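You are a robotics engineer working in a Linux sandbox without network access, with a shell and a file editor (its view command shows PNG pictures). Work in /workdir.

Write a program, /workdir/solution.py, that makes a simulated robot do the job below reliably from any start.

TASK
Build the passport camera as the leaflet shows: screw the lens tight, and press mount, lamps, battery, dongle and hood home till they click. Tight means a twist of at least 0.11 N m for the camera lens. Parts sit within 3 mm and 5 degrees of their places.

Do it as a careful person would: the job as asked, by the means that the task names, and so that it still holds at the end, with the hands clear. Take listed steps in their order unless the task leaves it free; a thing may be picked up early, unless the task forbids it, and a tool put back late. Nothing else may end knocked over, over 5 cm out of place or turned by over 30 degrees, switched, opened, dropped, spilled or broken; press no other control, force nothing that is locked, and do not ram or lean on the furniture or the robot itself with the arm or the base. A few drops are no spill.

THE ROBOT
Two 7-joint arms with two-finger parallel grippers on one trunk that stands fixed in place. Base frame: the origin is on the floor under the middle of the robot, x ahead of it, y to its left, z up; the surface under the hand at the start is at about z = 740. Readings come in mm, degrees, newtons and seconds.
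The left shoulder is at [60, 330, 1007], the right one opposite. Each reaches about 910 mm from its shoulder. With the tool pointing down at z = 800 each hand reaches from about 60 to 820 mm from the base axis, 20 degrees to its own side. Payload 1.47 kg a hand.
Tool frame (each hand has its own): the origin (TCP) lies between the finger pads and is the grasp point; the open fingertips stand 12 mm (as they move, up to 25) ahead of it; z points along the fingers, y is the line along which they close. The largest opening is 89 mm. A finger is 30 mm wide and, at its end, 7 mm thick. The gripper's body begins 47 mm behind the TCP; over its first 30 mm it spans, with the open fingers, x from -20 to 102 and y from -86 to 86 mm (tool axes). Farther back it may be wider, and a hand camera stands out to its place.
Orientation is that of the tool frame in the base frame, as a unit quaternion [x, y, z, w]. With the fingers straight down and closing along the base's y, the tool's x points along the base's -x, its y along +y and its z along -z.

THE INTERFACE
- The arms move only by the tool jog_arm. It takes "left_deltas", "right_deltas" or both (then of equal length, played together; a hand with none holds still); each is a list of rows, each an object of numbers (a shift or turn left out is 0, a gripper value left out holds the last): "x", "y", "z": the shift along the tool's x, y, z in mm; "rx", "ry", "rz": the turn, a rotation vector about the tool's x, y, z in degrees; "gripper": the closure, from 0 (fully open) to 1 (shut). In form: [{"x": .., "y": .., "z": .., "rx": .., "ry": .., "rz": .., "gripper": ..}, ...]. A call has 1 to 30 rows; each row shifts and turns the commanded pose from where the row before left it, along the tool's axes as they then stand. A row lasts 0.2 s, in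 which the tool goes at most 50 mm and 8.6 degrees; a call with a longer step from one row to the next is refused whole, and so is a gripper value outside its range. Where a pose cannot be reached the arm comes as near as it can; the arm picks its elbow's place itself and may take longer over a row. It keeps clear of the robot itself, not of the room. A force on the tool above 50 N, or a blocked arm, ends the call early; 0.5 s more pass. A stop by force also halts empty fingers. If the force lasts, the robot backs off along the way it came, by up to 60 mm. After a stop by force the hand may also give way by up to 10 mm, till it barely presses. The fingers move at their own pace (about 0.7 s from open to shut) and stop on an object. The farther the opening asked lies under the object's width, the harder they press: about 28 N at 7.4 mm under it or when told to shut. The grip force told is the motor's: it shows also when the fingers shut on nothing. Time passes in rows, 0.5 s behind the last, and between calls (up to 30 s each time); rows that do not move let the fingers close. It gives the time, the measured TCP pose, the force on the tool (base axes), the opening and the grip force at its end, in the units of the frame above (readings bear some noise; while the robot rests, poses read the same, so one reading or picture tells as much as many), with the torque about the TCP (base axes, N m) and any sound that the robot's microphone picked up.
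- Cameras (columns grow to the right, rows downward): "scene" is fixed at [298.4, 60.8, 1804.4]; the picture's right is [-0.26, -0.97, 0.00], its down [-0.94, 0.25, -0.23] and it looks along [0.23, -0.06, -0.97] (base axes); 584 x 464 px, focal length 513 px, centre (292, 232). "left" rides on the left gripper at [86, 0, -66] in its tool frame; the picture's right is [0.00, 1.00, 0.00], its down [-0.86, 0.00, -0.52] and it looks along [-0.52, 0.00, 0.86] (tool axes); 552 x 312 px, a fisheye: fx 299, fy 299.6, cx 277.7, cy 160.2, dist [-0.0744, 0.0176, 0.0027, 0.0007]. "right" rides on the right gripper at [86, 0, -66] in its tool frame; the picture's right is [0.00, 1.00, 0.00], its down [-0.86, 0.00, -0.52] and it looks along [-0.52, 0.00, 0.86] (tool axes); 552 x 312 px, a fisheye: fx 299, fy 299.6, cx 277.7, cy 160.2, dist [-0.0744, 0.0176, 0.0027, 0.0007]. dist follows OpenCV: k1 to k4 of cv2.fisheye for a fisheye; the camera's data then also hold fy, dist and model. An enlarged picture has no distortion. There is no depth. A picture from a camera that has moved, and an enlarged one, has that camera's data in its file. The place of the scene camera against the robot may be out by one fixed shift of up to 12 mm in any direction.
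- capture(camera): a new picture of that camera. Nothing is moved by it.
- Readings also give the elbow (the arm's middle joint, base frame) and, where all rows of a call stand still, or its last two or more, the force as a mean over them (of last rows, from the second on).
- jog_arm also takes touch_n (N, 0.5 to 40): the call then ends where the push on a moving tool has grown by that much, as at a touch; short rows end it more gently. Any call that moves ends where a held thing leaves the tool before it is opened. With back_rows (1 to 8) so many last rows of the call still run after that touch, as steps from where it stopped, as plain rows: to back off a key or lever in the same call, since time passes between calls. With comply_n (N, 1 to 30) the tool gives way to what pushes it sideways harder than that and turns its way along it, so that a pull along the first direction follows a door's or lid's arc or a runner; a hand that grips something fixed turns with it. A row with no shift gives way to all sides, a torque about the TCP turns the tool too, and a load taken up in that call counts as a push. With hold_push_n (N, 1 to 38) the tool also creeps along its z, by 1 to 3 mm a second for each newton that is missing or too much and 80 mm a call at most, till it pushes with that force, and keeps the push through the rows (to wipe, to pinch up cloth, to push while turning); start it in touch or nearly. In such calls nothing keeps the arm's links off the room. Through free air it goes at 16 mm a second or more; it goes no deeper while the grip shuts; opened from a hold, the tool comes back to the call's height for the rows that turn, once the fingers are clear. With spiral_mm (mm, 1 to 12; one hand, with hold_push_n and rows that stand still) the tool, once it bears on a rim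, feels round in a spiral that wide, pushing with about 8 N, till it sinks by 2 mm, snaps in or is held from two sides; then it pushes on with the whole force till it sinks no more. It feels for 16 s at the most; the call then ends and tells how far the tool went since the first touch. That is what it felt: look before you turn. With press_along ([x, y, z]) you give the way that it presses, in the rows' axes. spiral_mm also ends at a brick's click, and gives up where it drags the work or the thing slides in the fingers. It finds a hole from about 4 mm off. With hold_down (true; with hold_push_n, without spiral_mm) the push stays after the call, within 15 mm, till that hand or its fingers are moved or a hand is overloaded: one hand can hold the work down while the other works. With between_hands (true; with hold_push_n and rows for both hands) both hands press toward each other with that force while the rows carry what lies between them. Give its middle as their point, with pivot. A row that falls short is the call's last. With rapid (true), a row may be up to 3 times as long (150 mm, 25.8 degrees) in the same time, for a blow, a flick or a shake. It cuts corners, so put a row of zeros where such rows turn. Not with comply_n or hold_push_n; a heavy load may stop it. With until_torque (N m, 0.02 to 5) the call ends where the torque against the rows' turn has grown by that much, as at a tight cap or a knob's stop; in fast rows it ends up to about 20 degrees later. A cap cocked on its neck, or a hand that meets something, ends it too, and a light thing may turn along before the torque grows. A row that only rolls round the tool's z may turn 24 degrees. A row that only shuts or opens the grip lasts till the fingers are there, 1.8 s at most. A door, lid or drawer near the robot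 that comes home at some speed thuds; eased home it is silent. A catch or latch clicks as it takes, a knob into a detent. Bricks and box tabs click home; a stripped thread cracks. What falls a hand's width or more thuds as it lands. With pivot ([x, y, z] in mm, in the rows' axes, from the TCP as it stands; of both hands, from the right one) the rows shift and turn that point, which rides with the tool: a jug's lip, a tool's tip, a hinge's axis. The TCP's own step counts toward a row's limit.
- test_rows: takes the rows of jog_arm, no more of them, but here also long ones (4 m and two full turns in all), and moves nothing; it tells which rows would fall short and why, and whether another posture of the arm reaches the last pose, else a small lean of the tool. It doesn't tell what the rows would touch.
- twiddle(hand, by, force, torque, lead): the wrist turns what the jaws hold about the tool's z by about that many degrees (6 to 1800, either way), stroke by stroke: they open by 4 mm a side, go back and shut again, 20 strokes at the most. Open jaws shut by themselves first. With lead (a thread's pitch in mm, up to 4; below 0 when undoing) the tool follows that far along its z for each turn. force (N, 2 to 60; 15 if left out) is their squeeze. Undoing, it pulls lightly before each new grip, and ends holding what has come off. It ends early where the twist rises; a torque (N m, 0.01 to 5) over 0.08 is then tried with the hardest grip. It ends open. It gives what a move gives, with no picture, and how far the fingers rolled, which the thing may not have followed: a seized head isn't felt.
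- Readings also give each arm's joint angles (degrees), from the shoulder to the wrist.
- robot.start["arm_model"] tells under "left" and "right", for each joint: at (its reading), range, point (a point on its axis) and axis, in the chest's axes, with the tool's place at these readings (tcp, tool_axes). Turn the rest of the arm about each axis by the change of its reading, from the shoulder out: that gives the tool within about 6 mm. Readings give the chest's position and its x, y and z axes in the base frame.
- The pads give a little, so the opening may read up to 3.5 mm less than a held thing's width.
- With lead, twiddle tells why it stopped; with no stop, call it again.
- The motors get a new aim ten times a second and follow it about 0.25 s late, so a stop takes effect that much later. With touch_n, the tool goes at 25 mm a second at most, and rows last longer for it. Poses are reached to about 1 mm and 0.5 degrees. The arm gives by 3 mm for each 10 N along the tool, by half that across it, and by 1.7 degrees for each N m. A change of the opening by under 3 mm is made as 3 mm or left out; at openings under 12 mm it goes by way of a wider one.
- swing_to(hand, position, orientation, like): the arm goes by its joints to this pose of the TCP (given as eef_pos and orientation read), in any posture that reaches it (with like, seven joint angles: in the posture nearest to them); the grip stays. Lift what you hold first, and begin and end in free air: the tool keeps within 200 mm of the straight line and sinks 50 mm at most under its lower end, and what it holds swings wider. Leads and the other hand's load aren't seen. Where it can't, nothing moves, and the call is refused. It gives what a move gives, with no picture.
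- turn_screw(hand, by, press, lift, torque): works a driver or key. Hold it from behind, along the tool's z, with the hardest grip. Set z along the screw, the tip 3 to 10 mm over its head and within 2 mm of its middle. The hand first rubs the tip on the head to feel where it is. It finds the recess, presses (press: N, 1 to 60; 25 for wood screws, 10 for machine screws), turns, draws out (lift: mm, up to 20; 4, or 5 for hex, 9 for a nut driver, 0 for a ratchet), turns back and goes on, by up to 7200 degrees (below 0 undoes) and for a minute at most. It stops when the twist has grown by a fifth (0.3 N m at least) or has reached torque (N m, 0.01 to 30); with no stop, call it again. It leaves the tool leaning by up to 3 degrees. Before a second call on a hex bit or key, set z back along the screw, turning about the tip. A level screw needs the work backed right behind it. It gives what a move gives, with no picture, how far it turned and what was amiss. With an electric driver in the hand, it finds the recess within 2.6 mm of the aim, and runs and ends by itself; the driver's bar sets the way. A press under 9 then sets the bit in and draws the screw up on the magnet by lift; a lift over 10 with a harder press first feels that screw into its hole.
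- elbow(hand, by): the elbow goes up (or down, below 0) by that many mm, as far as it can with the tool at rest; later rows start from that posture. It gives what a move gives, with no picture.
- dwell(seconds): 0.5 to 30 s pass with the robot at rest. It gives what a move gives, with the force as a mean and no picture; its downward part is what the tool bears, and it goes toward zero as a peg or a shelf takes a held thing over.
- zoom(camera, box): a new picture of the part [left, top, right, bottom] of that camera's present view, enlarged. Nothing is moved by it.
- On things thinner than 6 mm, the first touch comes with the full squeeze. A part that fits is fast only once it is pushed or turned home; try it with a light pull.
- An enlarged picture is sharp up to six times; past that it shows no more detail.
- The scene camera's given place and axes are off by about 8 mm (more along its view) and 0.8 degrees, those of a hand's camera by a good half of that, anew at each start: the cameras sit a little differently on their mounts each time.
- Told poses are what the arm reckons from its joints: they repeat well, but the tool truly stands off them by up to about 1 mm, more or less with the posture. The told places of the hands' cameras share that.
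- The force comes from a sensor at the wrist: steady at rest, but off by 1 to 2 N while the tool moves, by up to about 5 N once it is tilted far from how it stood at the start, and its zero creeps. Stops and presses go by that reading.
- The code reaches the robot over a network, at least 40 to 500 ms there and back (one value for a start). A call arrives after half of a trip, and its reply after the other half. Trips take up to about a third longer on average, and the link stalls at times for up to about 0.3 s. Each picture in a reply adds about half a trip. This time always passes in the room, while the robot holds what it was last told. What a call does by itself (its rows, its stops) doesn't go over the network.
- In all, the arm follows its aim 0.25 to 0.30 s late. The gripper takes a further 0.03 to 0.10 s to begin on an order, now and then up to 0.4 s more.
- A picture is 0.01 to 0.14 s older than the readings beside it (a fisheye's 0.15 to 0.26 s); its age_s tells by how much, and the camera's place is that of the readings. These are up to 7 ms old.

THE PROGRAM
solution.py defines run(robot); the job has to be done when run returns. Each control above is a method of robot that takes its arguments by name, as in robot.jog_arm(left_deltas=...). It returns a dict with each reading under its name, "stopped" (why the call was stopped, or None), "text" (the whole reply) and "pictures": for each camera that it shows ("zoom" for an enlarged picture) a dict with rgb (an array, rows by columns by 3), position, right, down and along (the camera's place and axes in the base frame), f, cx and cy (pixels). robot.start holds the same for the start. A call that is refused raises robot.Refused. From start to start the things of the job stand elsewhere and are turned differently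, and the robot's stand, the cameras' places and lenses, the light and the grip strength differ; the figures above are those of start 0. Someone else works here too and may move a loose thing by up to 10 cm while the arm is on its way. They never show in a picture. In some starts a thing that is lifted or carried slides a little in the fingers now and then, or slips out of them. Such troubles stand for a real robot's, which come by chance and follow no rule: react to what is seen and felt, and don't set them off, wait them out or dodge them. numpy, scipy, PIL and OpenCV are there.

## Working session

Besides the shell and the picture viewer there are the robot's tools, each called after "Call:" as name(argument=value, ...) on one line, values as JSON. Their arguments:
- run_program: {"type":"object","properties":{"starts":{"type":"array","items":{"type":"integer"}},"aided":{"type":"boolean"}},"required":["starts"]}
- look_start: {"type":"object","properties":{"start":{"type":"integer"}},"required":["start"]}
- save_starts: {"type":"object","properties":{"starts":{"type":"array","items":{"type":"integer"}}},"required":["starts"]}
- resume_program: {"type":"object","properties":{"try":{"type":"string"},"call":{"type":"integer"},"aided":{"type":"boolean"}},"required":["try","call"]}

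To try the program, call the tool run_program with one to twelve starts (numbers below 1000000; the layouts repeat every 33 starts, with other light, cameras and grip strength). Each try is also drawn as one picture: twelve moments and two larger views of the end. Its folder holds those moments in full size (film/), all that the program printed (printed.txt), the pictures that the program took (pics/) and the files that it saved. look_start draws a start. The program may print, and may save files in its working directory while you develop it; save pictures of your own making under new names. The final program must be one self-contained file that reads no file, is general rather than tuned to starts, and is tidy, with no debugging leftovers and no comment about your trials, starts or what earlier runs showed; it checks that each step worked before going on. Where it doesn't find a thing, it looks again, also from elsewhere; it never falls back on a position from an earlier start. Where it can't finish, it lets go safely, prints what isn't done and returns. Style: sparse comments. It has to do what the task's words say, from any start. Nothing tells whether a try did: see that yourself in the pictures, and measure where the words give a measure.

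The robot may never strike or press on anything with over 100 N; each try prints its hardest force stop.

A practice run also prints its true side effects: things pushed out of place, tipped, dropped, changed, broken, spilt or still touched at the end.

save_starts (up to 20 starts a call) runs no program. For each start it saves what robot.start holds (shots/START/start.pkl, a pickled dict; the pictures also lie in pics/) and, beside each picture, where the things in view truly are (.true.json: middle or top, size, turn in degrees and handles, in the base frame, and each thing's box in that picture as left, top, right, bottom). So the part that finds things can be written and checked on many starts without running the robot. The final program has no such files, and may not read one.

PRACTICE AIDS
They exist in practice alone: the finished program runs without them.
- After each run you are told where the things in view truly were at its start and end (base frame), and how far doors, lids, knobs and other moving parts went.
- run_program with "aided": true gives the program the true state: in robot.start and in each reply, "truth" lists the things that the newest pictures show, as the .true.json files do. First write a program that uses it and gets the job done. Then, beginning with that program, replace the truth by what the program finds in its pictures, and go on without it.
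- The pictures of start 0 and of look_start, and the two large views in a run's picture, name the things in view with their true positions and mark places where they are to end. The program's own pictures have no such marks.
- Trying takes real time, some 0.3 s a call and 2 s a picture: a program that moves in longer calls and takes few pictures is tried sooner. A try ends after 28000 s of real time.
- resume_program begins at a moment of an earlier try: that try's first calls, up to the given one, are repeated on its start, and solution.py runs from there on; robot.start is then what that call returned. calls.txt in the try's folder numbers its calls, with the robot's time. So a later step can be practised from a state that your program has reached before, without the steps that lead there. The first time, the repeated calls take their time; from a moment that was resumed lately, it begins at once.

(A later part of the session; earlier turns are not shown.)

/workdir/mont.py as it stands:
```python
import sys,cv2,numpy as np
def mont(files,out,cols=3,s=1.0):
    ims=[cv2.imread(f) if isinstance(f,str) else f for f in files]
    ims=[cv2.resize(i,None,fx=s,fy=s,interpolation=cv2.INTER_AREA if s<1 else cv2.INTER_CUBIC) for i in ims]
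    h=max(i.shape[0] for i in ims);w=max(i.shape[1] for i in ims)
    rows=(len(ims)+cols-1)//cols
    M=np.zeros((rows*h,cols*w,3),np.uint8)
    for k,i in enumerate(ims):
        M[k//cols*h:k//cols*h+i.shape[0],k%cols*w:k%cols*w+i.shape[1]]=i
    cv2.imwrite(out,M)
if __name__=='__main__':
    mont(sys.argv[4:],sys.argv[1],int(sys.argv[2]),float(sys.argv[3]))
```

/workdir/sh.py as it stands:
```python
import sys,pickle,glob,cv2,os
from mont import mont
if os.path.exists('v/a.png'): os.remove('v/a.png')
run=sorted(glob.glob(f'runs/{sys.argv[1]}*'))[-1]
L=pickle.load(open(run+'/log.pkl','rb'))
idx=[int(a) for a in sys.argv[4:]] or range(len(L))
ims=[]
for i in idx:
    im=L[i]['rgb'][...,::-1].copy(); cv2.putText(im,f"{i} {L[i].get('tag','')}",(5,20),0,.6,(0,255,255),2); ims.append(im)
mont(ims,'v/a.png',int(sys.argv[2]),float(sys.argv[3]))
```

Call:
run_program(starts=[0,1,2,3,4,5])

```text
start 0: the program ran to its end; ended at 21 s after 17 calls; force stops 0; side effects: none; picture: runs/010_start0/film.png
truly, at the start (base frame, mm): camera housing middle [619.0, 20.0, 760.0], turned -93.0 degrees; sensor board middle [661.0, 229.0, 756.0], turned -90.0 degrees; lens filter middle [764.0, 160.0, 745.0], turned -23.0 degrees; lens mount middle [802.0, 279.0, 747.0], turned -115.0 degrees; camera lens middle [488.0, 400.0, 762.0], turned -179.0 degrees; lens hood middle [684.0, 438.0, 752.0], turned -8.0 degrees; iris emitter middle [633.0, -265.0, 750.0], turned -179.0 degrees; flash pod middle [605.0, -322.0, 750.0], turned 2.0 degrees; flash pod middle [497.0, -65.0, 750.0], turned -152.0 degrees; flash pod middle [431.0, -70.0, 750.0], turned -15.0 degrees; iris emitter middle [615.0, -196.0, 750.0], turned 93.0 degrees; flash pod middle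 [495.0, 22.0, 750.0], turned -169.0 degrees; flash pod middle [487.0, -286.0, 750.0], turned -30.0 degrees; flash pod middle [504.0, -226.0, 750.0], turned -75.0 degrees; camera battery middle [685.0, -156.0, 751.0], turned -24.0 degrees; signing dongle middle [424.0, -147.0, 746.0], turned -130.0 degrees
truly, at the end (base frame, mm): camera housing middle [619.0, 20.0, 760.0], turned -93.0 degrees; sensor board middle [661.0, 229.0, 756.0], turned -90.0 degrees; lens filter middle [764.0, 160.0, 745.0], turned -23.0 degrees; lens mount middle [802.0, 279.0, 747.0], turned -115.0 degrees; camera lens middle [488.0, 400.0, 762.0], turned -179.0 degrees; lens hood middle [684.0, 438.0, 752.0], turned -8.0 degrees; iris emitter middle [633.0, -265.0, 750.0], turned -179.0 degrees; flash pod middle [605.0, -322.0, 750.0], turned 2.0 degrees; flash pod middle [497.0, -65.0, 750.0], turned -152.0 degrees; flash pod middle [431.0, -70.0, 750.0], turned -15.0 degrees; iris emitter middle [615.0, -196.0, 750.0], turned 93.0 degrees; flash pod middle [495.0, 22.0, 750.0], turned -169.0 degrees; flash pod middle [487.0, -286.0, 750.0], turned -30.0 degrees; flash pod middle [504.0, -226.0, 750.0], turned -75.0 degrees; camera battery middle [685.0, -156.0, 751.0], turned -24.0 degrees; signing dongle middle [424.0, -147.0, 746.0], turned -130.0 degrees
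l [ 390.   230.4 1079.7] err [ 0.   0.4 -0.3] F [-0.1, 0.4, -0.6] w 88.8 0.1  
r [ 390.  -230.3 1080.1] err [ 0.  -0.3  0.1] F [0.2, 0.1, 0.3] w 88.8 0.1  
l [ 390.1  230.1 1079.8]  F [-0.4, 0.4, -0.9] w 88.8 0.1  
r [ 390.1 -230.2 1080.3]  F [0.2, 0.2, 0.4] w 88.8 0.1  ['2.81 times; it has an f, cx and cy of its own']
l [ 660.2  229.4 1080.3]  F [-0.5, 0.6, -1.0] w 22.8 0.0  
r [ 660.5 -229.3 1079.9]  F [0.3, 0.2, 0.3] w 21.9 0.1  ['2.97 times; it has an f, cx and cy of its own']
2.97 times; it has an f, cx and cy of its own

start 1: the program ran to its end; ended at 16 s after 17 calls; force stops 0; side effects: none; picture: runs/010_start1/film.png
truly, at the start (base frame, mm): camera housing middle [636.0, 12.0, 760.0], turned -80.0 degrees; sensor board middle [583.0, 191.0, 756.0], turned -90.0 degrees; lens filter middle [487.0, -15.0, 745.0], turned -112.0 degrees; lens mount middle [694.0, 299.0, 747.0], turned 51.0 degrees; camera lens middle [429.0, 177.0, 762.0], turned 158.0 degrees; lens hood middle [466.0, 326.0, 752.0], turned -139.0 degrees; iris emitter middle [476.0, -363.0, 750.0], turned 98.0 degrees; flash pod middle [649.0, -250.0, 750.0], turned 39.0 degrees; flash pod middle [488.0, -153.0, 750.0], turned 67.0 degrees; flash pod middle [504.0, -100.0, 750.0], turned 111.0 degrees; iris emitter middle [638.0, -165.0, 750.0], turned -57.0 degrees; flash pod middle [511.0, -194.0, 750.0], turned -176.0 degrees; flash pod middle [673.0, -385.0, 750.0], turned 68.0 degrees; flash pod middle [568.0, -225.0, 750.0], turned 41.0 degrees; camera battery middle [828.0, -261.0, 751.0], turned -17.0 degrees; signing dongle middle [742.0, -354.0, 746.0], turned -125.0 degrees
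truly, at the end (base frame, mm): camera housing middle [636.0, 12.0, 760.0], turned -80.0 degrees; sensor board middle [583.0, 191.0, 756.0], turned -90.0 degrees; lens filter middle [487.0, -15.0, 745.0], turned -112.0 degrees; lens mount middle [694.0, 299.0, 747.0], turned 51.0 degrees; camera lens middle [429.0, 177.0, 762.0], turned 158.0 degrees; lens hood middle [466.0, 326.0, 752.0], turned -139.0 degrees; iris emitter middle [476.0, -363.0, 750.0], turned 98.0 degrees; flash pod middle [649.0, -250.0, 750.0], turned 39.0 degrees; flash pod middle [488.0, -153.0, 750.0], turned 67.0 degrees; flash pod middle [504.0, -100.0, 750.0], turned 111.0 degrees; iris emitter middle [638.0, -165.0, 750.0], turned -57.0 degrees; flash pod middle [511.0, -194.0, 750.0], turned -176.0 degrees; flash pod middle [673.0, -385.0, 750.0], turned 68.0 degrees; flash pod middle [568.0, -225.0, 750.0], turned 41.0 degrees; camera battery middle [828.0, -261.0, 751.0], turned -17.0 degrees; signing dongle middle [742.0, -354.0, 746.0], turned -125.0 degrees
l [ 390.1  230.5 1079.9] err [ 0.1  0.5 -0.1] F [0.0, 0.7, 0.5] w 88.8 0.1  
r [ 389.7 -229.5 1079.9] err [-0.3  0.5 -0.1] F [0.1, -0.1, 0.2] w 88.8 0.1  
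l [ 389.9  230.1 1080. ]  F [-0.1, 0.6, 0.5] w 88.8 0.0  
r [ 389.8 -229.6 1079.9]  F [-0.1, -0.1, 0.2] w 88.8 0.0  ['2.81 times; it has an f, cx and cy of its own']
l [ 661.1  230.  1079.4]  F [0.2, 0.6, 0.5] w 21.9 0.0  
r [ 660.8 -229.7 1080.1]  F [0.6, 0.0, 0.0] w 21.9 0.1  ['2.97 times; it has an f, cx and cy of its own']
2.97 times; it has an f, cx and cy of its own

start 2: the program ran to its end; ended at 16 s after 17 calls; force stops 0; side effects: none; picture: runs/010_start2/film.png
truly, at the start (base frame, mm): camera housing middle [596.0, -93.0, 760.0], turned -11.0 degrees; sensor board middle [626.0, 68.0, 756.0], turned -86.0 degrees; lens filter middle [574.0, 152.0, 745.0], turned -3.0 degrees; lens mount middle [738.0, 309.0, 747.0], turned 100.0 degrees; camera lens middle [850.0, 248.0, 762.0], turned -72.0 degrees; lens hood middle [569.0, 302.0, 752.0], turned -42.0 degrees; iris emitter middle [402.0, -404.0, 750.0], turned -73.0 degrees; flash pod middle [783.0, -474.0, 750.0], turned -55.0 degrees; flash pod middle [658.0, -348.0, 750.0], turned -48.0 degrees; flash pod middle [569.0, -449.0, 750.0], turned -72.0 degrees; iris emitter middle [473.0, -226.0, 750.0], turned 25.0 degrees; flash pod middle [710.0, 63.0, 750.0], turned -35.0 degrees; flash pod middle [581.0, -269.0, 750.0], turned 153.0 degrees; flash pod middle [831.0, -406.0, 750.0], turned -165.0 degrees; camera battery middle [738.0, -290.0, 751.0], turned -159.0 degrees; signing dongle middle [628.0, -293.0, 746.0], turned -9.0 degrees
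truly, at the end (base frame, mm): camera housing middle [596.0, -93.0, 760.0], turned -11.0 degrees; sensor board middle [626.0, 68.0, 756.0], turned -86.0 degrees; lens filter middle [574.0, 152.0, 745.0], turned -3.0 degrees; lens mount middle [738.0, 309.0, 747.0], turned 100.0 degrees; camera lens middle [850.0, 248.0, 762.0], turned -72.0 degrees; lens hood middle [569.0, 302.0, 752.0], turned -42.0 degrees; iris emitter middle [402.0, -404.0, 750.0], turned -73.0 degrees; flash pod middle [783.0, -474.0, 750.0], turned -55.0 degrees; flash pod middle [658.0, -348.0, 750.0], turned -48.0 degrees; flash pod middle [569.0, -449.0, 750.0], turned -72.0 degrees; iris emitter middle [473.0, -226.0, 750.0], turned 25.0 degrees; flash pod middle [710.0, 63.0, 750.0], turned -35.0 degrees; flash pod middle [581.0, -269.0, 750.0], turned 153.0 degrees; flash pod middle [831.0, -406.0, 750.0], turned -165.0 degrees; camera battery middle [738.0, -290.0, 751.0], turned -159.0 degrees; signing dongle middle [628.0, -293.0, 746.0], turned -9.0 degrees
l [ 390.1  230.5 1079.5] err [ 0.1  0.5 -0.5] F [0.9, 0.3, -0.4] w 88.9 0.1  
r [ 390.  -229.6 1080.1] err [0.  0.4 0.1] F [-0.2, 0.5, -0.1] w 88.9 0.0  
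l [ 390.1  230.2 1079.8]  F [0.4, 0.4, -0.2] w 88.9 0.0  
r [ 390.  -229.5 1080.3]  F [-0.3, 0.2, -0.5] w 88.9 0.1  ['2.81 times; it has an f, cx and cy of its own']
l [ 660.9  229.9 1079.9]  F [0.6, 0.4, -0.3] w 22.1 0.1  
r [ 660.8 -230.2 1079.4]  F [-0.3, 0.4, -0.5] w 22.4 0.0  ['2.97 times; it has an f, cx and cy of its own']
2.97 times; it has an f, cx and cy of its own

start 3: the program ran to its end; ended at 14 s after 17 calls; force stops 0; side effects: none; picture: runs/010_start3/film.png
truly, at the start (base frame, mm): camera housing middle [664.0, 126.0, 760.0], turned -96.0 degrees; sensor board middle [633.0, 388.0, 756.0], turned -111.0 degrees; lens filter middle [747.0, 305.0, 745.0], turned -135.0 degrees; lens mount middle [470.0, 237.0, 747.0], turned -18.0 degrees; camera lens middle [550.0, 399.0, 762.0], turned -171.0 degrees; lens hood middle [774.0, 559.0, 752.0], turned 168.0 degrees; iris emitter middle [512.0, -122.0, 750.0], turned -27.0 degrees; flash pod middle [589.0, -41.0, 750.0], turned 180.0 degrees; flash pod middle [811.0, -193.0, 750.0], turned -115.0 degrees; flash pod middle [606.0, -109.0, 750.0], turned -35.0 degrees; iris emitter middle [685.0, -138.0, 750.0], turned -19.0 degrees; flash pod middle [662.0, 290.0, 750.0], turned -132.0 degrees; flash pod middle [871.0, -85.0, 750.0], turned 15.0 degrees; flash pod middle [522.0, -3.0, 750.0], turned 71.0 degrees; camera battery middle [478.0, 89.0, 751.0], turned 26.0 degrees; signing dongle middle [502.0, -203.0, 746.0], turned -153.0 degrees
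truly, at the end (base frame, mm): camera housing middle [664.0, 126.0, 760.0], turned -96.0 degrees; sensor board middle [633.0, 388.0, 756.0], turned -111.0 degrees; lens filter middle [747.0, 305.0, 745.0], turned -135.0 degrees; lens mount middle [470.0, 237.0, 747.0], turned -18.0 degrees; camera lens middle [550.0, 399.0, 762.0], turned -171.0 degrees; lens hood middle [774.0, 559.0, 752.0], turned 168.0 degrees; iris emitter middle [512.0, -122.0, 750.0], turned -27.0 degrees; flash pod middle [589.0, -41.0, 750.0], turned 180.0 degrees; flash pod middle [811.0, -193.0, 750.0], turned -115.0 degrees; flash pod middle [606.0, -109.0, 750.0], turned -35.0 degrees; iris emitter middle [685.0, -138.0, 750.0], turned -19.0 degrees; flash pod middle [662.0, 290.0, 750.0], turned -132.0 degrees; flash pod middle [871.0, -85.0, 750.0], turned 15.0 degrees; flash pod middle [522.0, -3.0, 750.0], turned 71.0 degrees; camera battery middle [478.0, 89.0, 751.0], turned 26.0 degrees; signing dongle middle [502.0, -203.0, 746.0], turned -153.0 degrees
l [ 390.3  230.3 1079.6] err [ 0.3  0.3 -0.4] F [-1.1, 0.0, -0.2] w 88.8 0.1  
r [ 389.8 -230.2 1079.6] err [-0.2 -0.2 -0.4] F [0.2, 0.5, 0.5] w 88.8 0.1  
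l [ 390.2  230.2 1079.6]  F [-1.1, -0.1, 0.1] w 88.8 0.0  
r [ 389.9 -230.1 1079.7]  F [0.2, 0.4, 0.6] w 88.8 0.1  ['2.81 times; it has an f, cx and cy of its own']
l [ 660.8  230.3 1080.1]  F [-1.0, 0.2, 0.0] w 22.1 0.1  
r [ 660.8 -230.3 1079.7]  F [0.1, 0.5, 0.4] w 21.6 0.1  ['2.97 times; it has an f, cx and cy of its own']
2.97 times; it has an f, cx and cy of its own

start 4: the program ran to its end; ended at 18 s after 17 calls; force stops 0; side effects: none; picture: runs/010_start4/film.png
truly, at the start (base frame, mm): camera housing middle [473.0, 134.0, 760.0], turned -163.0 degrees; sensor board middle [666.0, 307.0, 756.0], turned -106.0 degrees; lens filter middle [646.0, 191.0, 745.0], turned 96.0 degrees; lens mount middle [532.0, 428.0, 747.0], turned 92.0 degrees; camera lens middle [484.0, 299.0, 762.0], turned -154.0 degrees; lens hood middle [883.0, 397.0, 752.0], turned 170.0 degrees; iris emitter middle [535.0, -79.0, 750.0], turned -134.0 degrees; flash pod middle [545.0, -26.0, 750.0], turned 126.0 degrees; flash pod middle [436.0, -179.0, 750.0], turned -123.0 degrees; flash pod middle [637.0, -192.0, 750.0], turned 81.0 degrees; iris emitter middle [628.0, -94.0, 750.0], turned -42.0 degrees; flash pod middle [746.0, -90.0, 750.0], turned 28.0 degrees; flash pod middle [476.0, -30.0, 750.0], turned 26.0 degrees; flash pod middle [693.0, -7.0, 750.0], turned -96.0 degrees; camera battery middle [667.0, 112.0, 751.0], turned -64.0 degrees; signing dongle middle [593.0, -343.0, 746.0], turned 144.0 degrees
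truly, at the end (base frame, mm): camera housing middle [473.0, 134.0, 760.0], turned -163.0 degrees; sensor board middle [666.0, 307.0, 756.0], turned -106.0 degrees; lens filter middle [646.0, 191.0, 745.0], turned 96.0 degrees; lens mount middle [532.0, 428.0, 747.0], turned 92.0 degrees; camera lens middle [484.0, 299.0, 762.0], turned -154.0 degrees; lens hood middle [883.0, 397.0, 752.0], turned 170.0 degrees; iris emitter middle [535.0, -79.0, 750.0], turned -134.0 degrees; flash pod middle [545.0, -26.0, 750.0], turned 126.0 degrees; flash pod middle [436.0, -179.0, 750.0], turned -123.0 degrees; flash pod middle [637.0, -192.0, 750.0], turned 81.0 degrees; iris emitter middle [628.0, -94.0, 750.0], turned -42.0 degrees; flash pod middle [746.0, -90.0, 750.0], turned 28.0 degrees; flash pod middle [476.0, -30.0, 750.0], turned 26.0 degrees; flash pod middle [693.0, -7.0, 750.0], turned -96.0 degrees; camera battery middle [667.0, 112.0, 751.0], turned -64.0 degrees; signing dongle middle [593.0, -343.0, 746.0], turned 144.0 degrees
l [ 389.9  230.2 1080. ] err [-0.1  0.2  0. ] F [0.0, 0.6, -0.1] w 88.8 0.0  
r [ 390.1 -230.1 1079.9] err [ 0.1 -0.1 -0.1] F [0.3, -0.3, 0.2] w 88.8 0.0  
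l [ 390.  230. 1080.]  F [0.0, 0.9, -0.1] w 88.8 0.1  
r [ 390.  -230.1 1079.8]  F [0.2, -0.3, 0.1] w 88.8 0.0  ['2.81 times; it has an f, cx and cy of its own']
l [ 660.5  229.7 1079.7]  F [0.0, 0.6, -0.4] w 22.0 0.0  
r [ 660.6 -229.3 1080.1]  F [0.3, 0.0, -0.1] w 22.0 0.1  ['2.97 times; it has an f, cx and cy of its own']
2.97 times; it has an f, cx and cy of its own

start 5: the program ran to its end; ended at 18 s after 17 calls; force stops 0; side effects: none; picture: runs/010_start5/film.png
truly, at the start (base frame, mm): camera housing middle [530.0, 20.0, 760.0], turned 173.0 degrees; sensor board middle [757.0, 196.0, 756.0], turned -88.0 degrees; lens filter middle [719.0, -176.0, 745.0], turned -110.0 degrees; lens mount middle [677.0, 211.0, 747.0], turned 124.0 degrees; camera lens middle [603.0, 379.0, 762.0], turned -113.0 degrees; lens hood middle [875.0, 248.0, 752.0], turned 51.0 degrees; iris emitter middle [764.0, -53.0, 750.0], turned 177.0 degrees; flash pod middle [769.0, -449.0, 750.0], turned -143.0 degrees; flash pod middle [698.0, -490.0, 750.0], turned 71.0 degrees; flash pod middle [737.0, -390.0, 750.0], turned 166.0 degrees; iris emitter middle [669.0, -394.0, 750.0], turned 128.0 degrees; flash pod middle [508.0, -330.0, 750.0], turned 40.0 degrees; flash pod middle [473.0, -246.0, 750.0], turned -10.0 degrees; flash pod middle [592.0, -412.0, 750.0], turned 81.0 degrees; camera battery middle [906.0, -301.0, 751.0], turned -151.0 degrees; signing dongle middle [553.0, -144.0, 746.0], turned -110.0 degrees
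truly, at the end (base frame, mm): camera housing middle [530.0, 20.0, 760.0], turned 173.0 degrees; sensor board middle [757.0, 196.0, 756.0], turned -88.0 degrees; lens filter middle [719.0, -176.0, 745.0], turned -110.0 degrees; lens mount middle [677.0, 211.0, 747.0], turned 124.0 degrees; camera lens middle [603.0, 379.0, 762.0], turned -113.0 degrees; lens hood middle [875.0, 248.0, 752.0], turned 51.0 degrees; iris emitter middle [764.0, -53.0, 750.0], turned 177.0 degrees; flash pod middle [769.0, -449.0, 750.0], turned -143.0 degrees; flash pod middle [698.0, -490.0, 750.0], turned 71.0 degrees; flash pod middle [737.0, -390.0, 750.0], turned 166.0 degrees; iris emitter middle [669.0, -394.0, 750.0], turned 128.0 degrees; flash pod middle [508.0, -330.0, 750.0], turned 40.0 degrees; flash pod middle [473.0, -246.0, 750.0], turned -10.0 degrees; flash pod middle [592.0, -412.0, 750.0], turned 81.0 degrees; camera battery middle [906.0, -301.0, 751.0], turned -151.0 degrees; signing dongle middle [553.0, -144.0, 746.0], turned -110.0 degrees
l [ 389.7  230.1 1080.3] err [-0.3  0.1  0.3] F [-0.1, 0.1, 0.1] w 88.8 0.0  
r [ 390.4 -229.8 1080.2] err [0.4 0.2 0.2] F [0.1, 0.2, 0.0] w 88.8 0.1  
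l [ 389.7  230.1 1080.3]  F [-0.1, 0.0, 0.5] w 88.8 0.0  
r [ 390.4 -229.8 1080.3]  F [-0.1, 0.0, 0.0] w 88.8 0.1  ['2.81 times; it has an f, cx and cy of its own']
l [ 660.7  230.1 1079.7]  F [-0.4, -0.1, 0.4] w 21.6 0.0  
r [ 660.  -230.1 1079.9]  F [-0.1, 0.3, -0.2] w 22.4 0.0  ['2.97 times; it has an f, cx and cy of its own']
2.97 times; it has an f, cx and cy of its own
```

```bash
cd /workdir; ls runs; cat runs/010*/calls.txt | head -8; grep joint runs/010*/printed.txt; python3 sh.py 010 4 0.8 0 4 8 10 1 2 3 9
```

```text
002_start0
003_start0
004_start0
005_start0
006_start0
007_start0
008_start0
009_start0
010_start0
010_start1
010_start2
010_start3
010_start4
010_start5
1 1.2 s dwell
2 5.8 s swing_to
3 10.5 s swing_to
4 12.0 s jog_arm
5 12.4 s capture
6 12.8 s zoom
7 13.3 s zoom
8 13.8 s zoom
```

View /workdir/v/a.png

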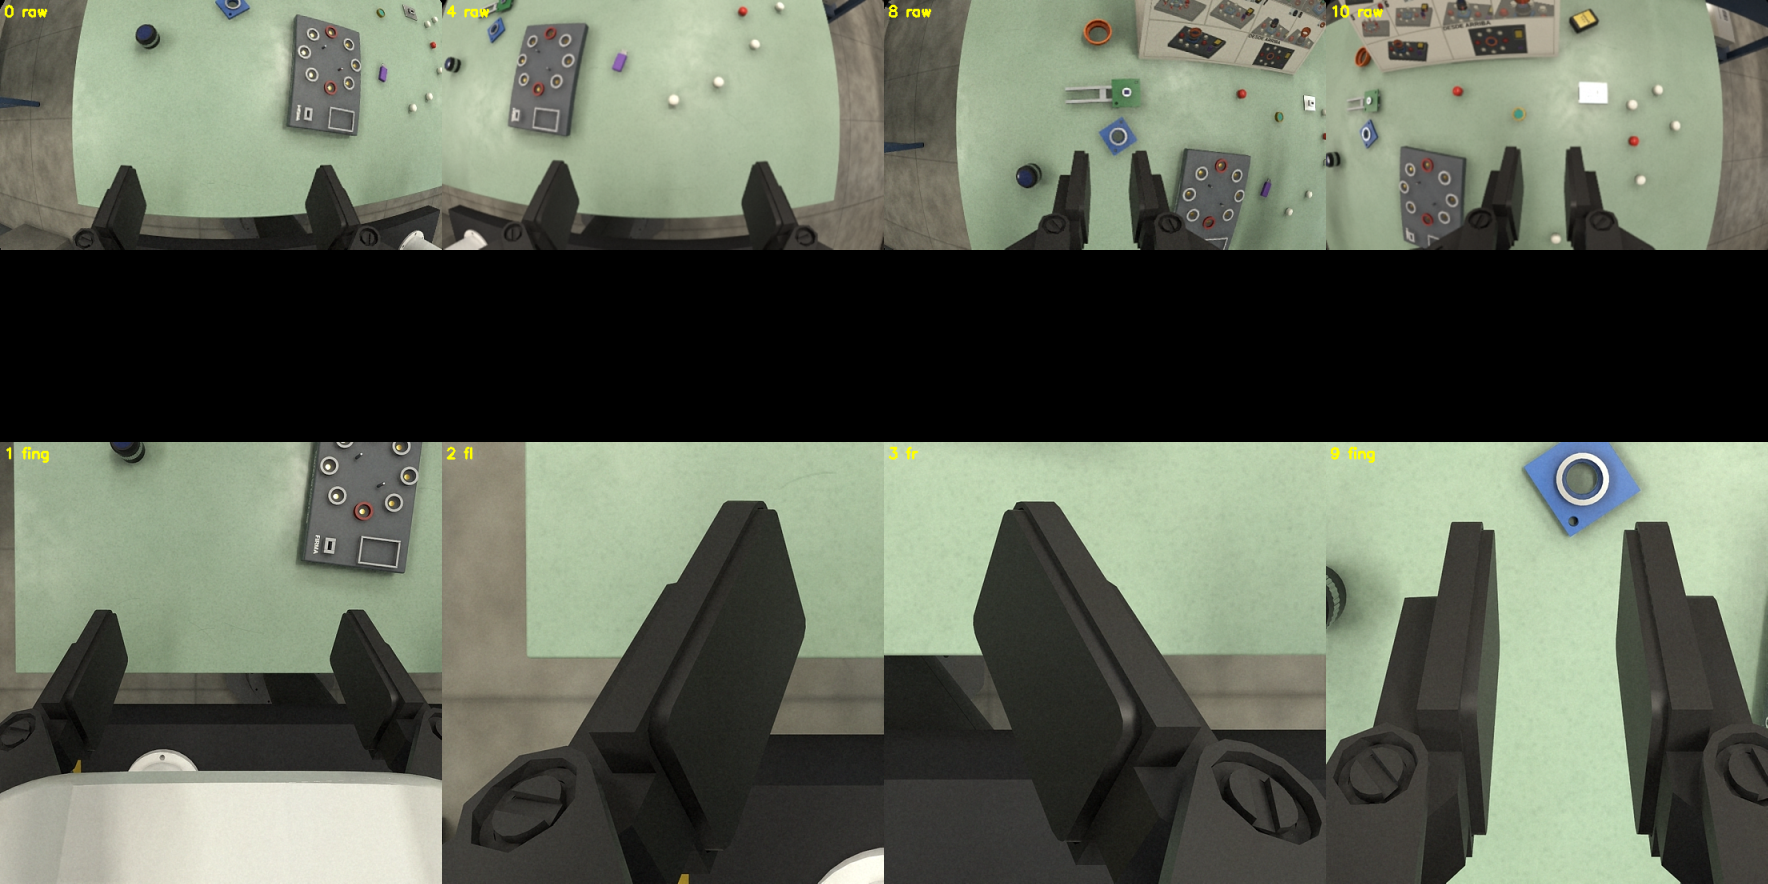

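```bash
cd /workdir && ls && cat x_base.py
```

```text
lay.py
mont.py
pics
rect.py
runs
sh.py
shots
solution.py
start0
t1.py
t2.py
v
x1.npy
x_base.py
x_fit.py
import numpy as np, cv2, pickle
from scipy.spatial.transform import Rotation as Ro
np.set_printoptions(precision=2,suppress=True,linewidth=200)
def Rz(a): return Ro.from_euler('z',a,degrees=True).as_matrix()
def Ry(a): return Ro.from_euler('y',a,degrees=True).as_matrix()
def Rx(a): return Ro.from_euler('x',a,degrees=True).as_matrix()
def down(yaw,pitch=0): return Rz(yaw)@Ry(-pitch)@Rx(180)
class X:
    def __init__(s,robot):
        s.robot=robot; s.r=dict(robot.start); s.r.update(robot.dwell(seconds=.5)); s.log=[]; s.n={'left':1,'right':1}; s.cmd={h:s.pose(h) for h in('left','right')}
    def call(s,name,**k):
        r=getattr(s.robot,name)(**k)
        s.r.update(r); return r
    def pose(s,h):
        return np.array(s.r[h+'_eef_pos'],float),Ro.from_quat(s.r[h+'_orientation']).as_matrix()
    def rows(s,h,p,R,step=40,turn=8):
        p0,R0=s.cmd[h]
        rv=Ro.from_matrix(R0.T@R).as_rotvec(degrees=True)
        n=int(max(1,np.ceil(np.linalg.norm(p-p0)/step),np.ceil(np.linalg.norm(rv)/turn)))
        out=[];dR=Ro.from_rotvec(rv/n,degrees=True).as_matrix()
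        for i in range(n):
            d=R0.T@(p-p0)/n
            out.append(dict(zip('x y z rx ry rz'.split(),map(float,[*d,*(rv/n)]))));R0=R0@dR
        return out
    def go(s,h,p,R=None,step=40,grip=None,v=True,**k):
        p=np.array(p,float)
        if R is None:R=s.cmd[h][1]
        rows=s.rows(h,p,R,step)
        if grip is not None: rows[0]['gripper']=grip
        for i in range(0,len(rows),30): r=s.call('jog_arm',**{h+'_deltas':rows[i:i+30]},**k)
        if r['stopped'] or k: s.cmd[h]=s.pose(h);s.n[h]=0
        else:
            s.n[h]+=1;m,M=s.pose(h);a=1/s.n[h]
            s.cmd[h]=(p+a*(m-p),Ro.from_rotvec(a*Ro.from_matrix(M@R.T).as_rotvec()).as_matrix()@R)
        if v: s.say(h,p,R)
        return r
    def say(s,h,p=None,R=None):
        p1,R1=s.pose(h)
        e='' if p is None else f'err {p1-p}'
        print(h[0],p1,e,'F',s.r[h+'_ft_force'],'w',s.r[h+'_width'],s.r[h+'_grasp_force'],(s.r['stopped'] or '')[:70],s.extra())
    def extra(s):
        return [l for l in s.r['text'].split('\n') if not l.startswith(('stops so','stopped','left_','right_','chest','time_s','left joints','right joints'))] or ''
    def swing(s,h,p,R,like=None):
        k={} if like is None else dict(like=[float(a) for a in like])
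        r=s.call('swing_to',hand=h,position=[float(a) for a in p],orientation=[float(a) for a in Ro.from_matrix(R).as_quat()],**k)
        s.cmd[h]=(np.array(p,float),R);s.n[h]=20;s.say(h,np.array(p),R);return r
    def grip(s,h,g,n=1):
        r=s.call('jog_arm',**{h+'_deltas':[{'gripper':float(g)}]+[{}]*(n-1)});s.say(h);return r
    def pic(s,h,box=None,tag=''):
        r=s.call('capture',camera=h) if box is None else s.call('zoom',camera=h,box=[int(b) for b in box])
        c=list(r['pictures'].values())[0]
        s.log.append(dict(c,tag=tag,hand=h,box=box,state={k:v for k,v in s.r.items() if k not in('pictures','text','arm_model')}))
        return c
    def save(s): pickle.dump(s.log,open('log.pkl','wb'))
CAM_P=np.array([86.,0,-66]);CAM_R=np.array([[0,1,0],[-.8559,0,-.5172],[-.5172,0,.8559]])
def fish(c,P):
    d=np.atleast_2d(P)@np.eye(3)
    r=np.hypot(d[:,0],d[:,1])+1e-9;t=np.arctan2(r,d[:,2]);k=c['dist']
    td=t*(1+k[0]*t**2+k[1]*t**4+k[2]*t**6+k[3]*t**8)
    return np.stack([c['cx']+c['f']*td*d[:,0]/r,c['cy']+c['fy']*td*d[:,1]/r],-1)
def look(x,h,P,rad,tag=''):
    p,R=x.pose(h);c=dict(f=299,fy=299.6,cx=277.7,cy=160.2,dist=[-0.0744,0.0176,0.0027,0.0007])
    d=CAM_R@(R.T@(np.array(P,float)-p)-CAM_P)
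    u=fish(c,d)[0];w=299*rad/np.linalg.norm(d)
    b=[max(0,u[0]-w),max(0,u[1]-w),min(552,u[0]+w),min(312,u[1]+w)]
    return x.pic(h,b,tag)
def view(P,yaw,pitch,dist,off=0):
    R=down(yaw,pitch);al=R@CAM_R.T@np.array([0,np.sin(np.radians(off)),np.cos(np.radians(off))])
    return np.array(P,float)-al*dist-R@CAM_P,R

def tip(w): return 25.2-56+np.sqrt(56**2-(w/2-8.5)**2)
def gw(w): return float(np.clip(1-w/88.8,0,1))
def gpose(xy,zlow,yaw,pitch,w):
    R=down(yaw,pitch);a=R@[-15*min(1,pitch/45),0,tip(w)];c=R@[-15,0,tip(w)]
    return np.array([xy[0]-a[0],xy[1]-a[1],zlow-c[2]]),R
UP=np.array([0,0,1.])
def pick(x,h,xy,zlow,yaw,pitch,w,tag=''):
    print('PICK',tag);p,R=gpose(xy,zlow,yaw,pitch,w)
    x.go(h,p+60*UP,R,grip=gw(w+12),v=False);x.go(h,p,R,step=15,v=False);x.grip(h,1);x.go(h,p+70*UP,R,step=20)
def hover(x,h,xy,zlow,yaw,pitch,w,dz,tag='',rad=45):
    print('HOVER',tag);p,R=gpose(xy,zlow,yaw,pitch,w)
    x.go(h,p+50*UP,R,v=False);x.go(h,p+dz*UP,R,step=15);look(x,h,p+dz*UP+R[:,2]*25,rad,tag);return p,R
def push(x,h,n,spiral=None,rows=5,lean=0,comply=None):
    R=x.cmd[h][1];k=dict(hold_push_n=n,press_along=[float(a) for a in R.T@(-UP-lean*radial(x,h))])
    if comply:k['comply_n']=comply
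    t=x.r['time_s'];x.n[h]=0
    if spiral:k['spiral_mm']=spiral
    x.call('jog_arm',**{h+'_deltas':[{}]*rows},**k);x.cmd[h]=x.pose(h);print(' push',n,spiral,lean,comply,round(x.r['time_s']-t,1),end=' ');x.say(h)
def leave(x,h,w):
    x.grip(h,gw(w+8));x.go(h,x.cmd[h][0]+70*UP,step=20,v=False)
def tru(x,*names):
    x.call('capture',camera='scene')
    T=x.r['truth'];T=T['things'] if isinstance(T,dict) else T
    for t in T:
        if any(n in t['name'] for n in names):print('   TRUTH',t['name'],t['centre'],t['yaw'],t['tilt'],t['foot_top_z'])
def HP(a,b): return (Rz(-93.4)@[a,b,0])[:2]+[619.3,20.6]

def radial(x,h):
    d=x.pose(h)[0]-[60,330 if h=='left' else -330,0];d[2]=0;return d/np.linalg.norm(d)
```

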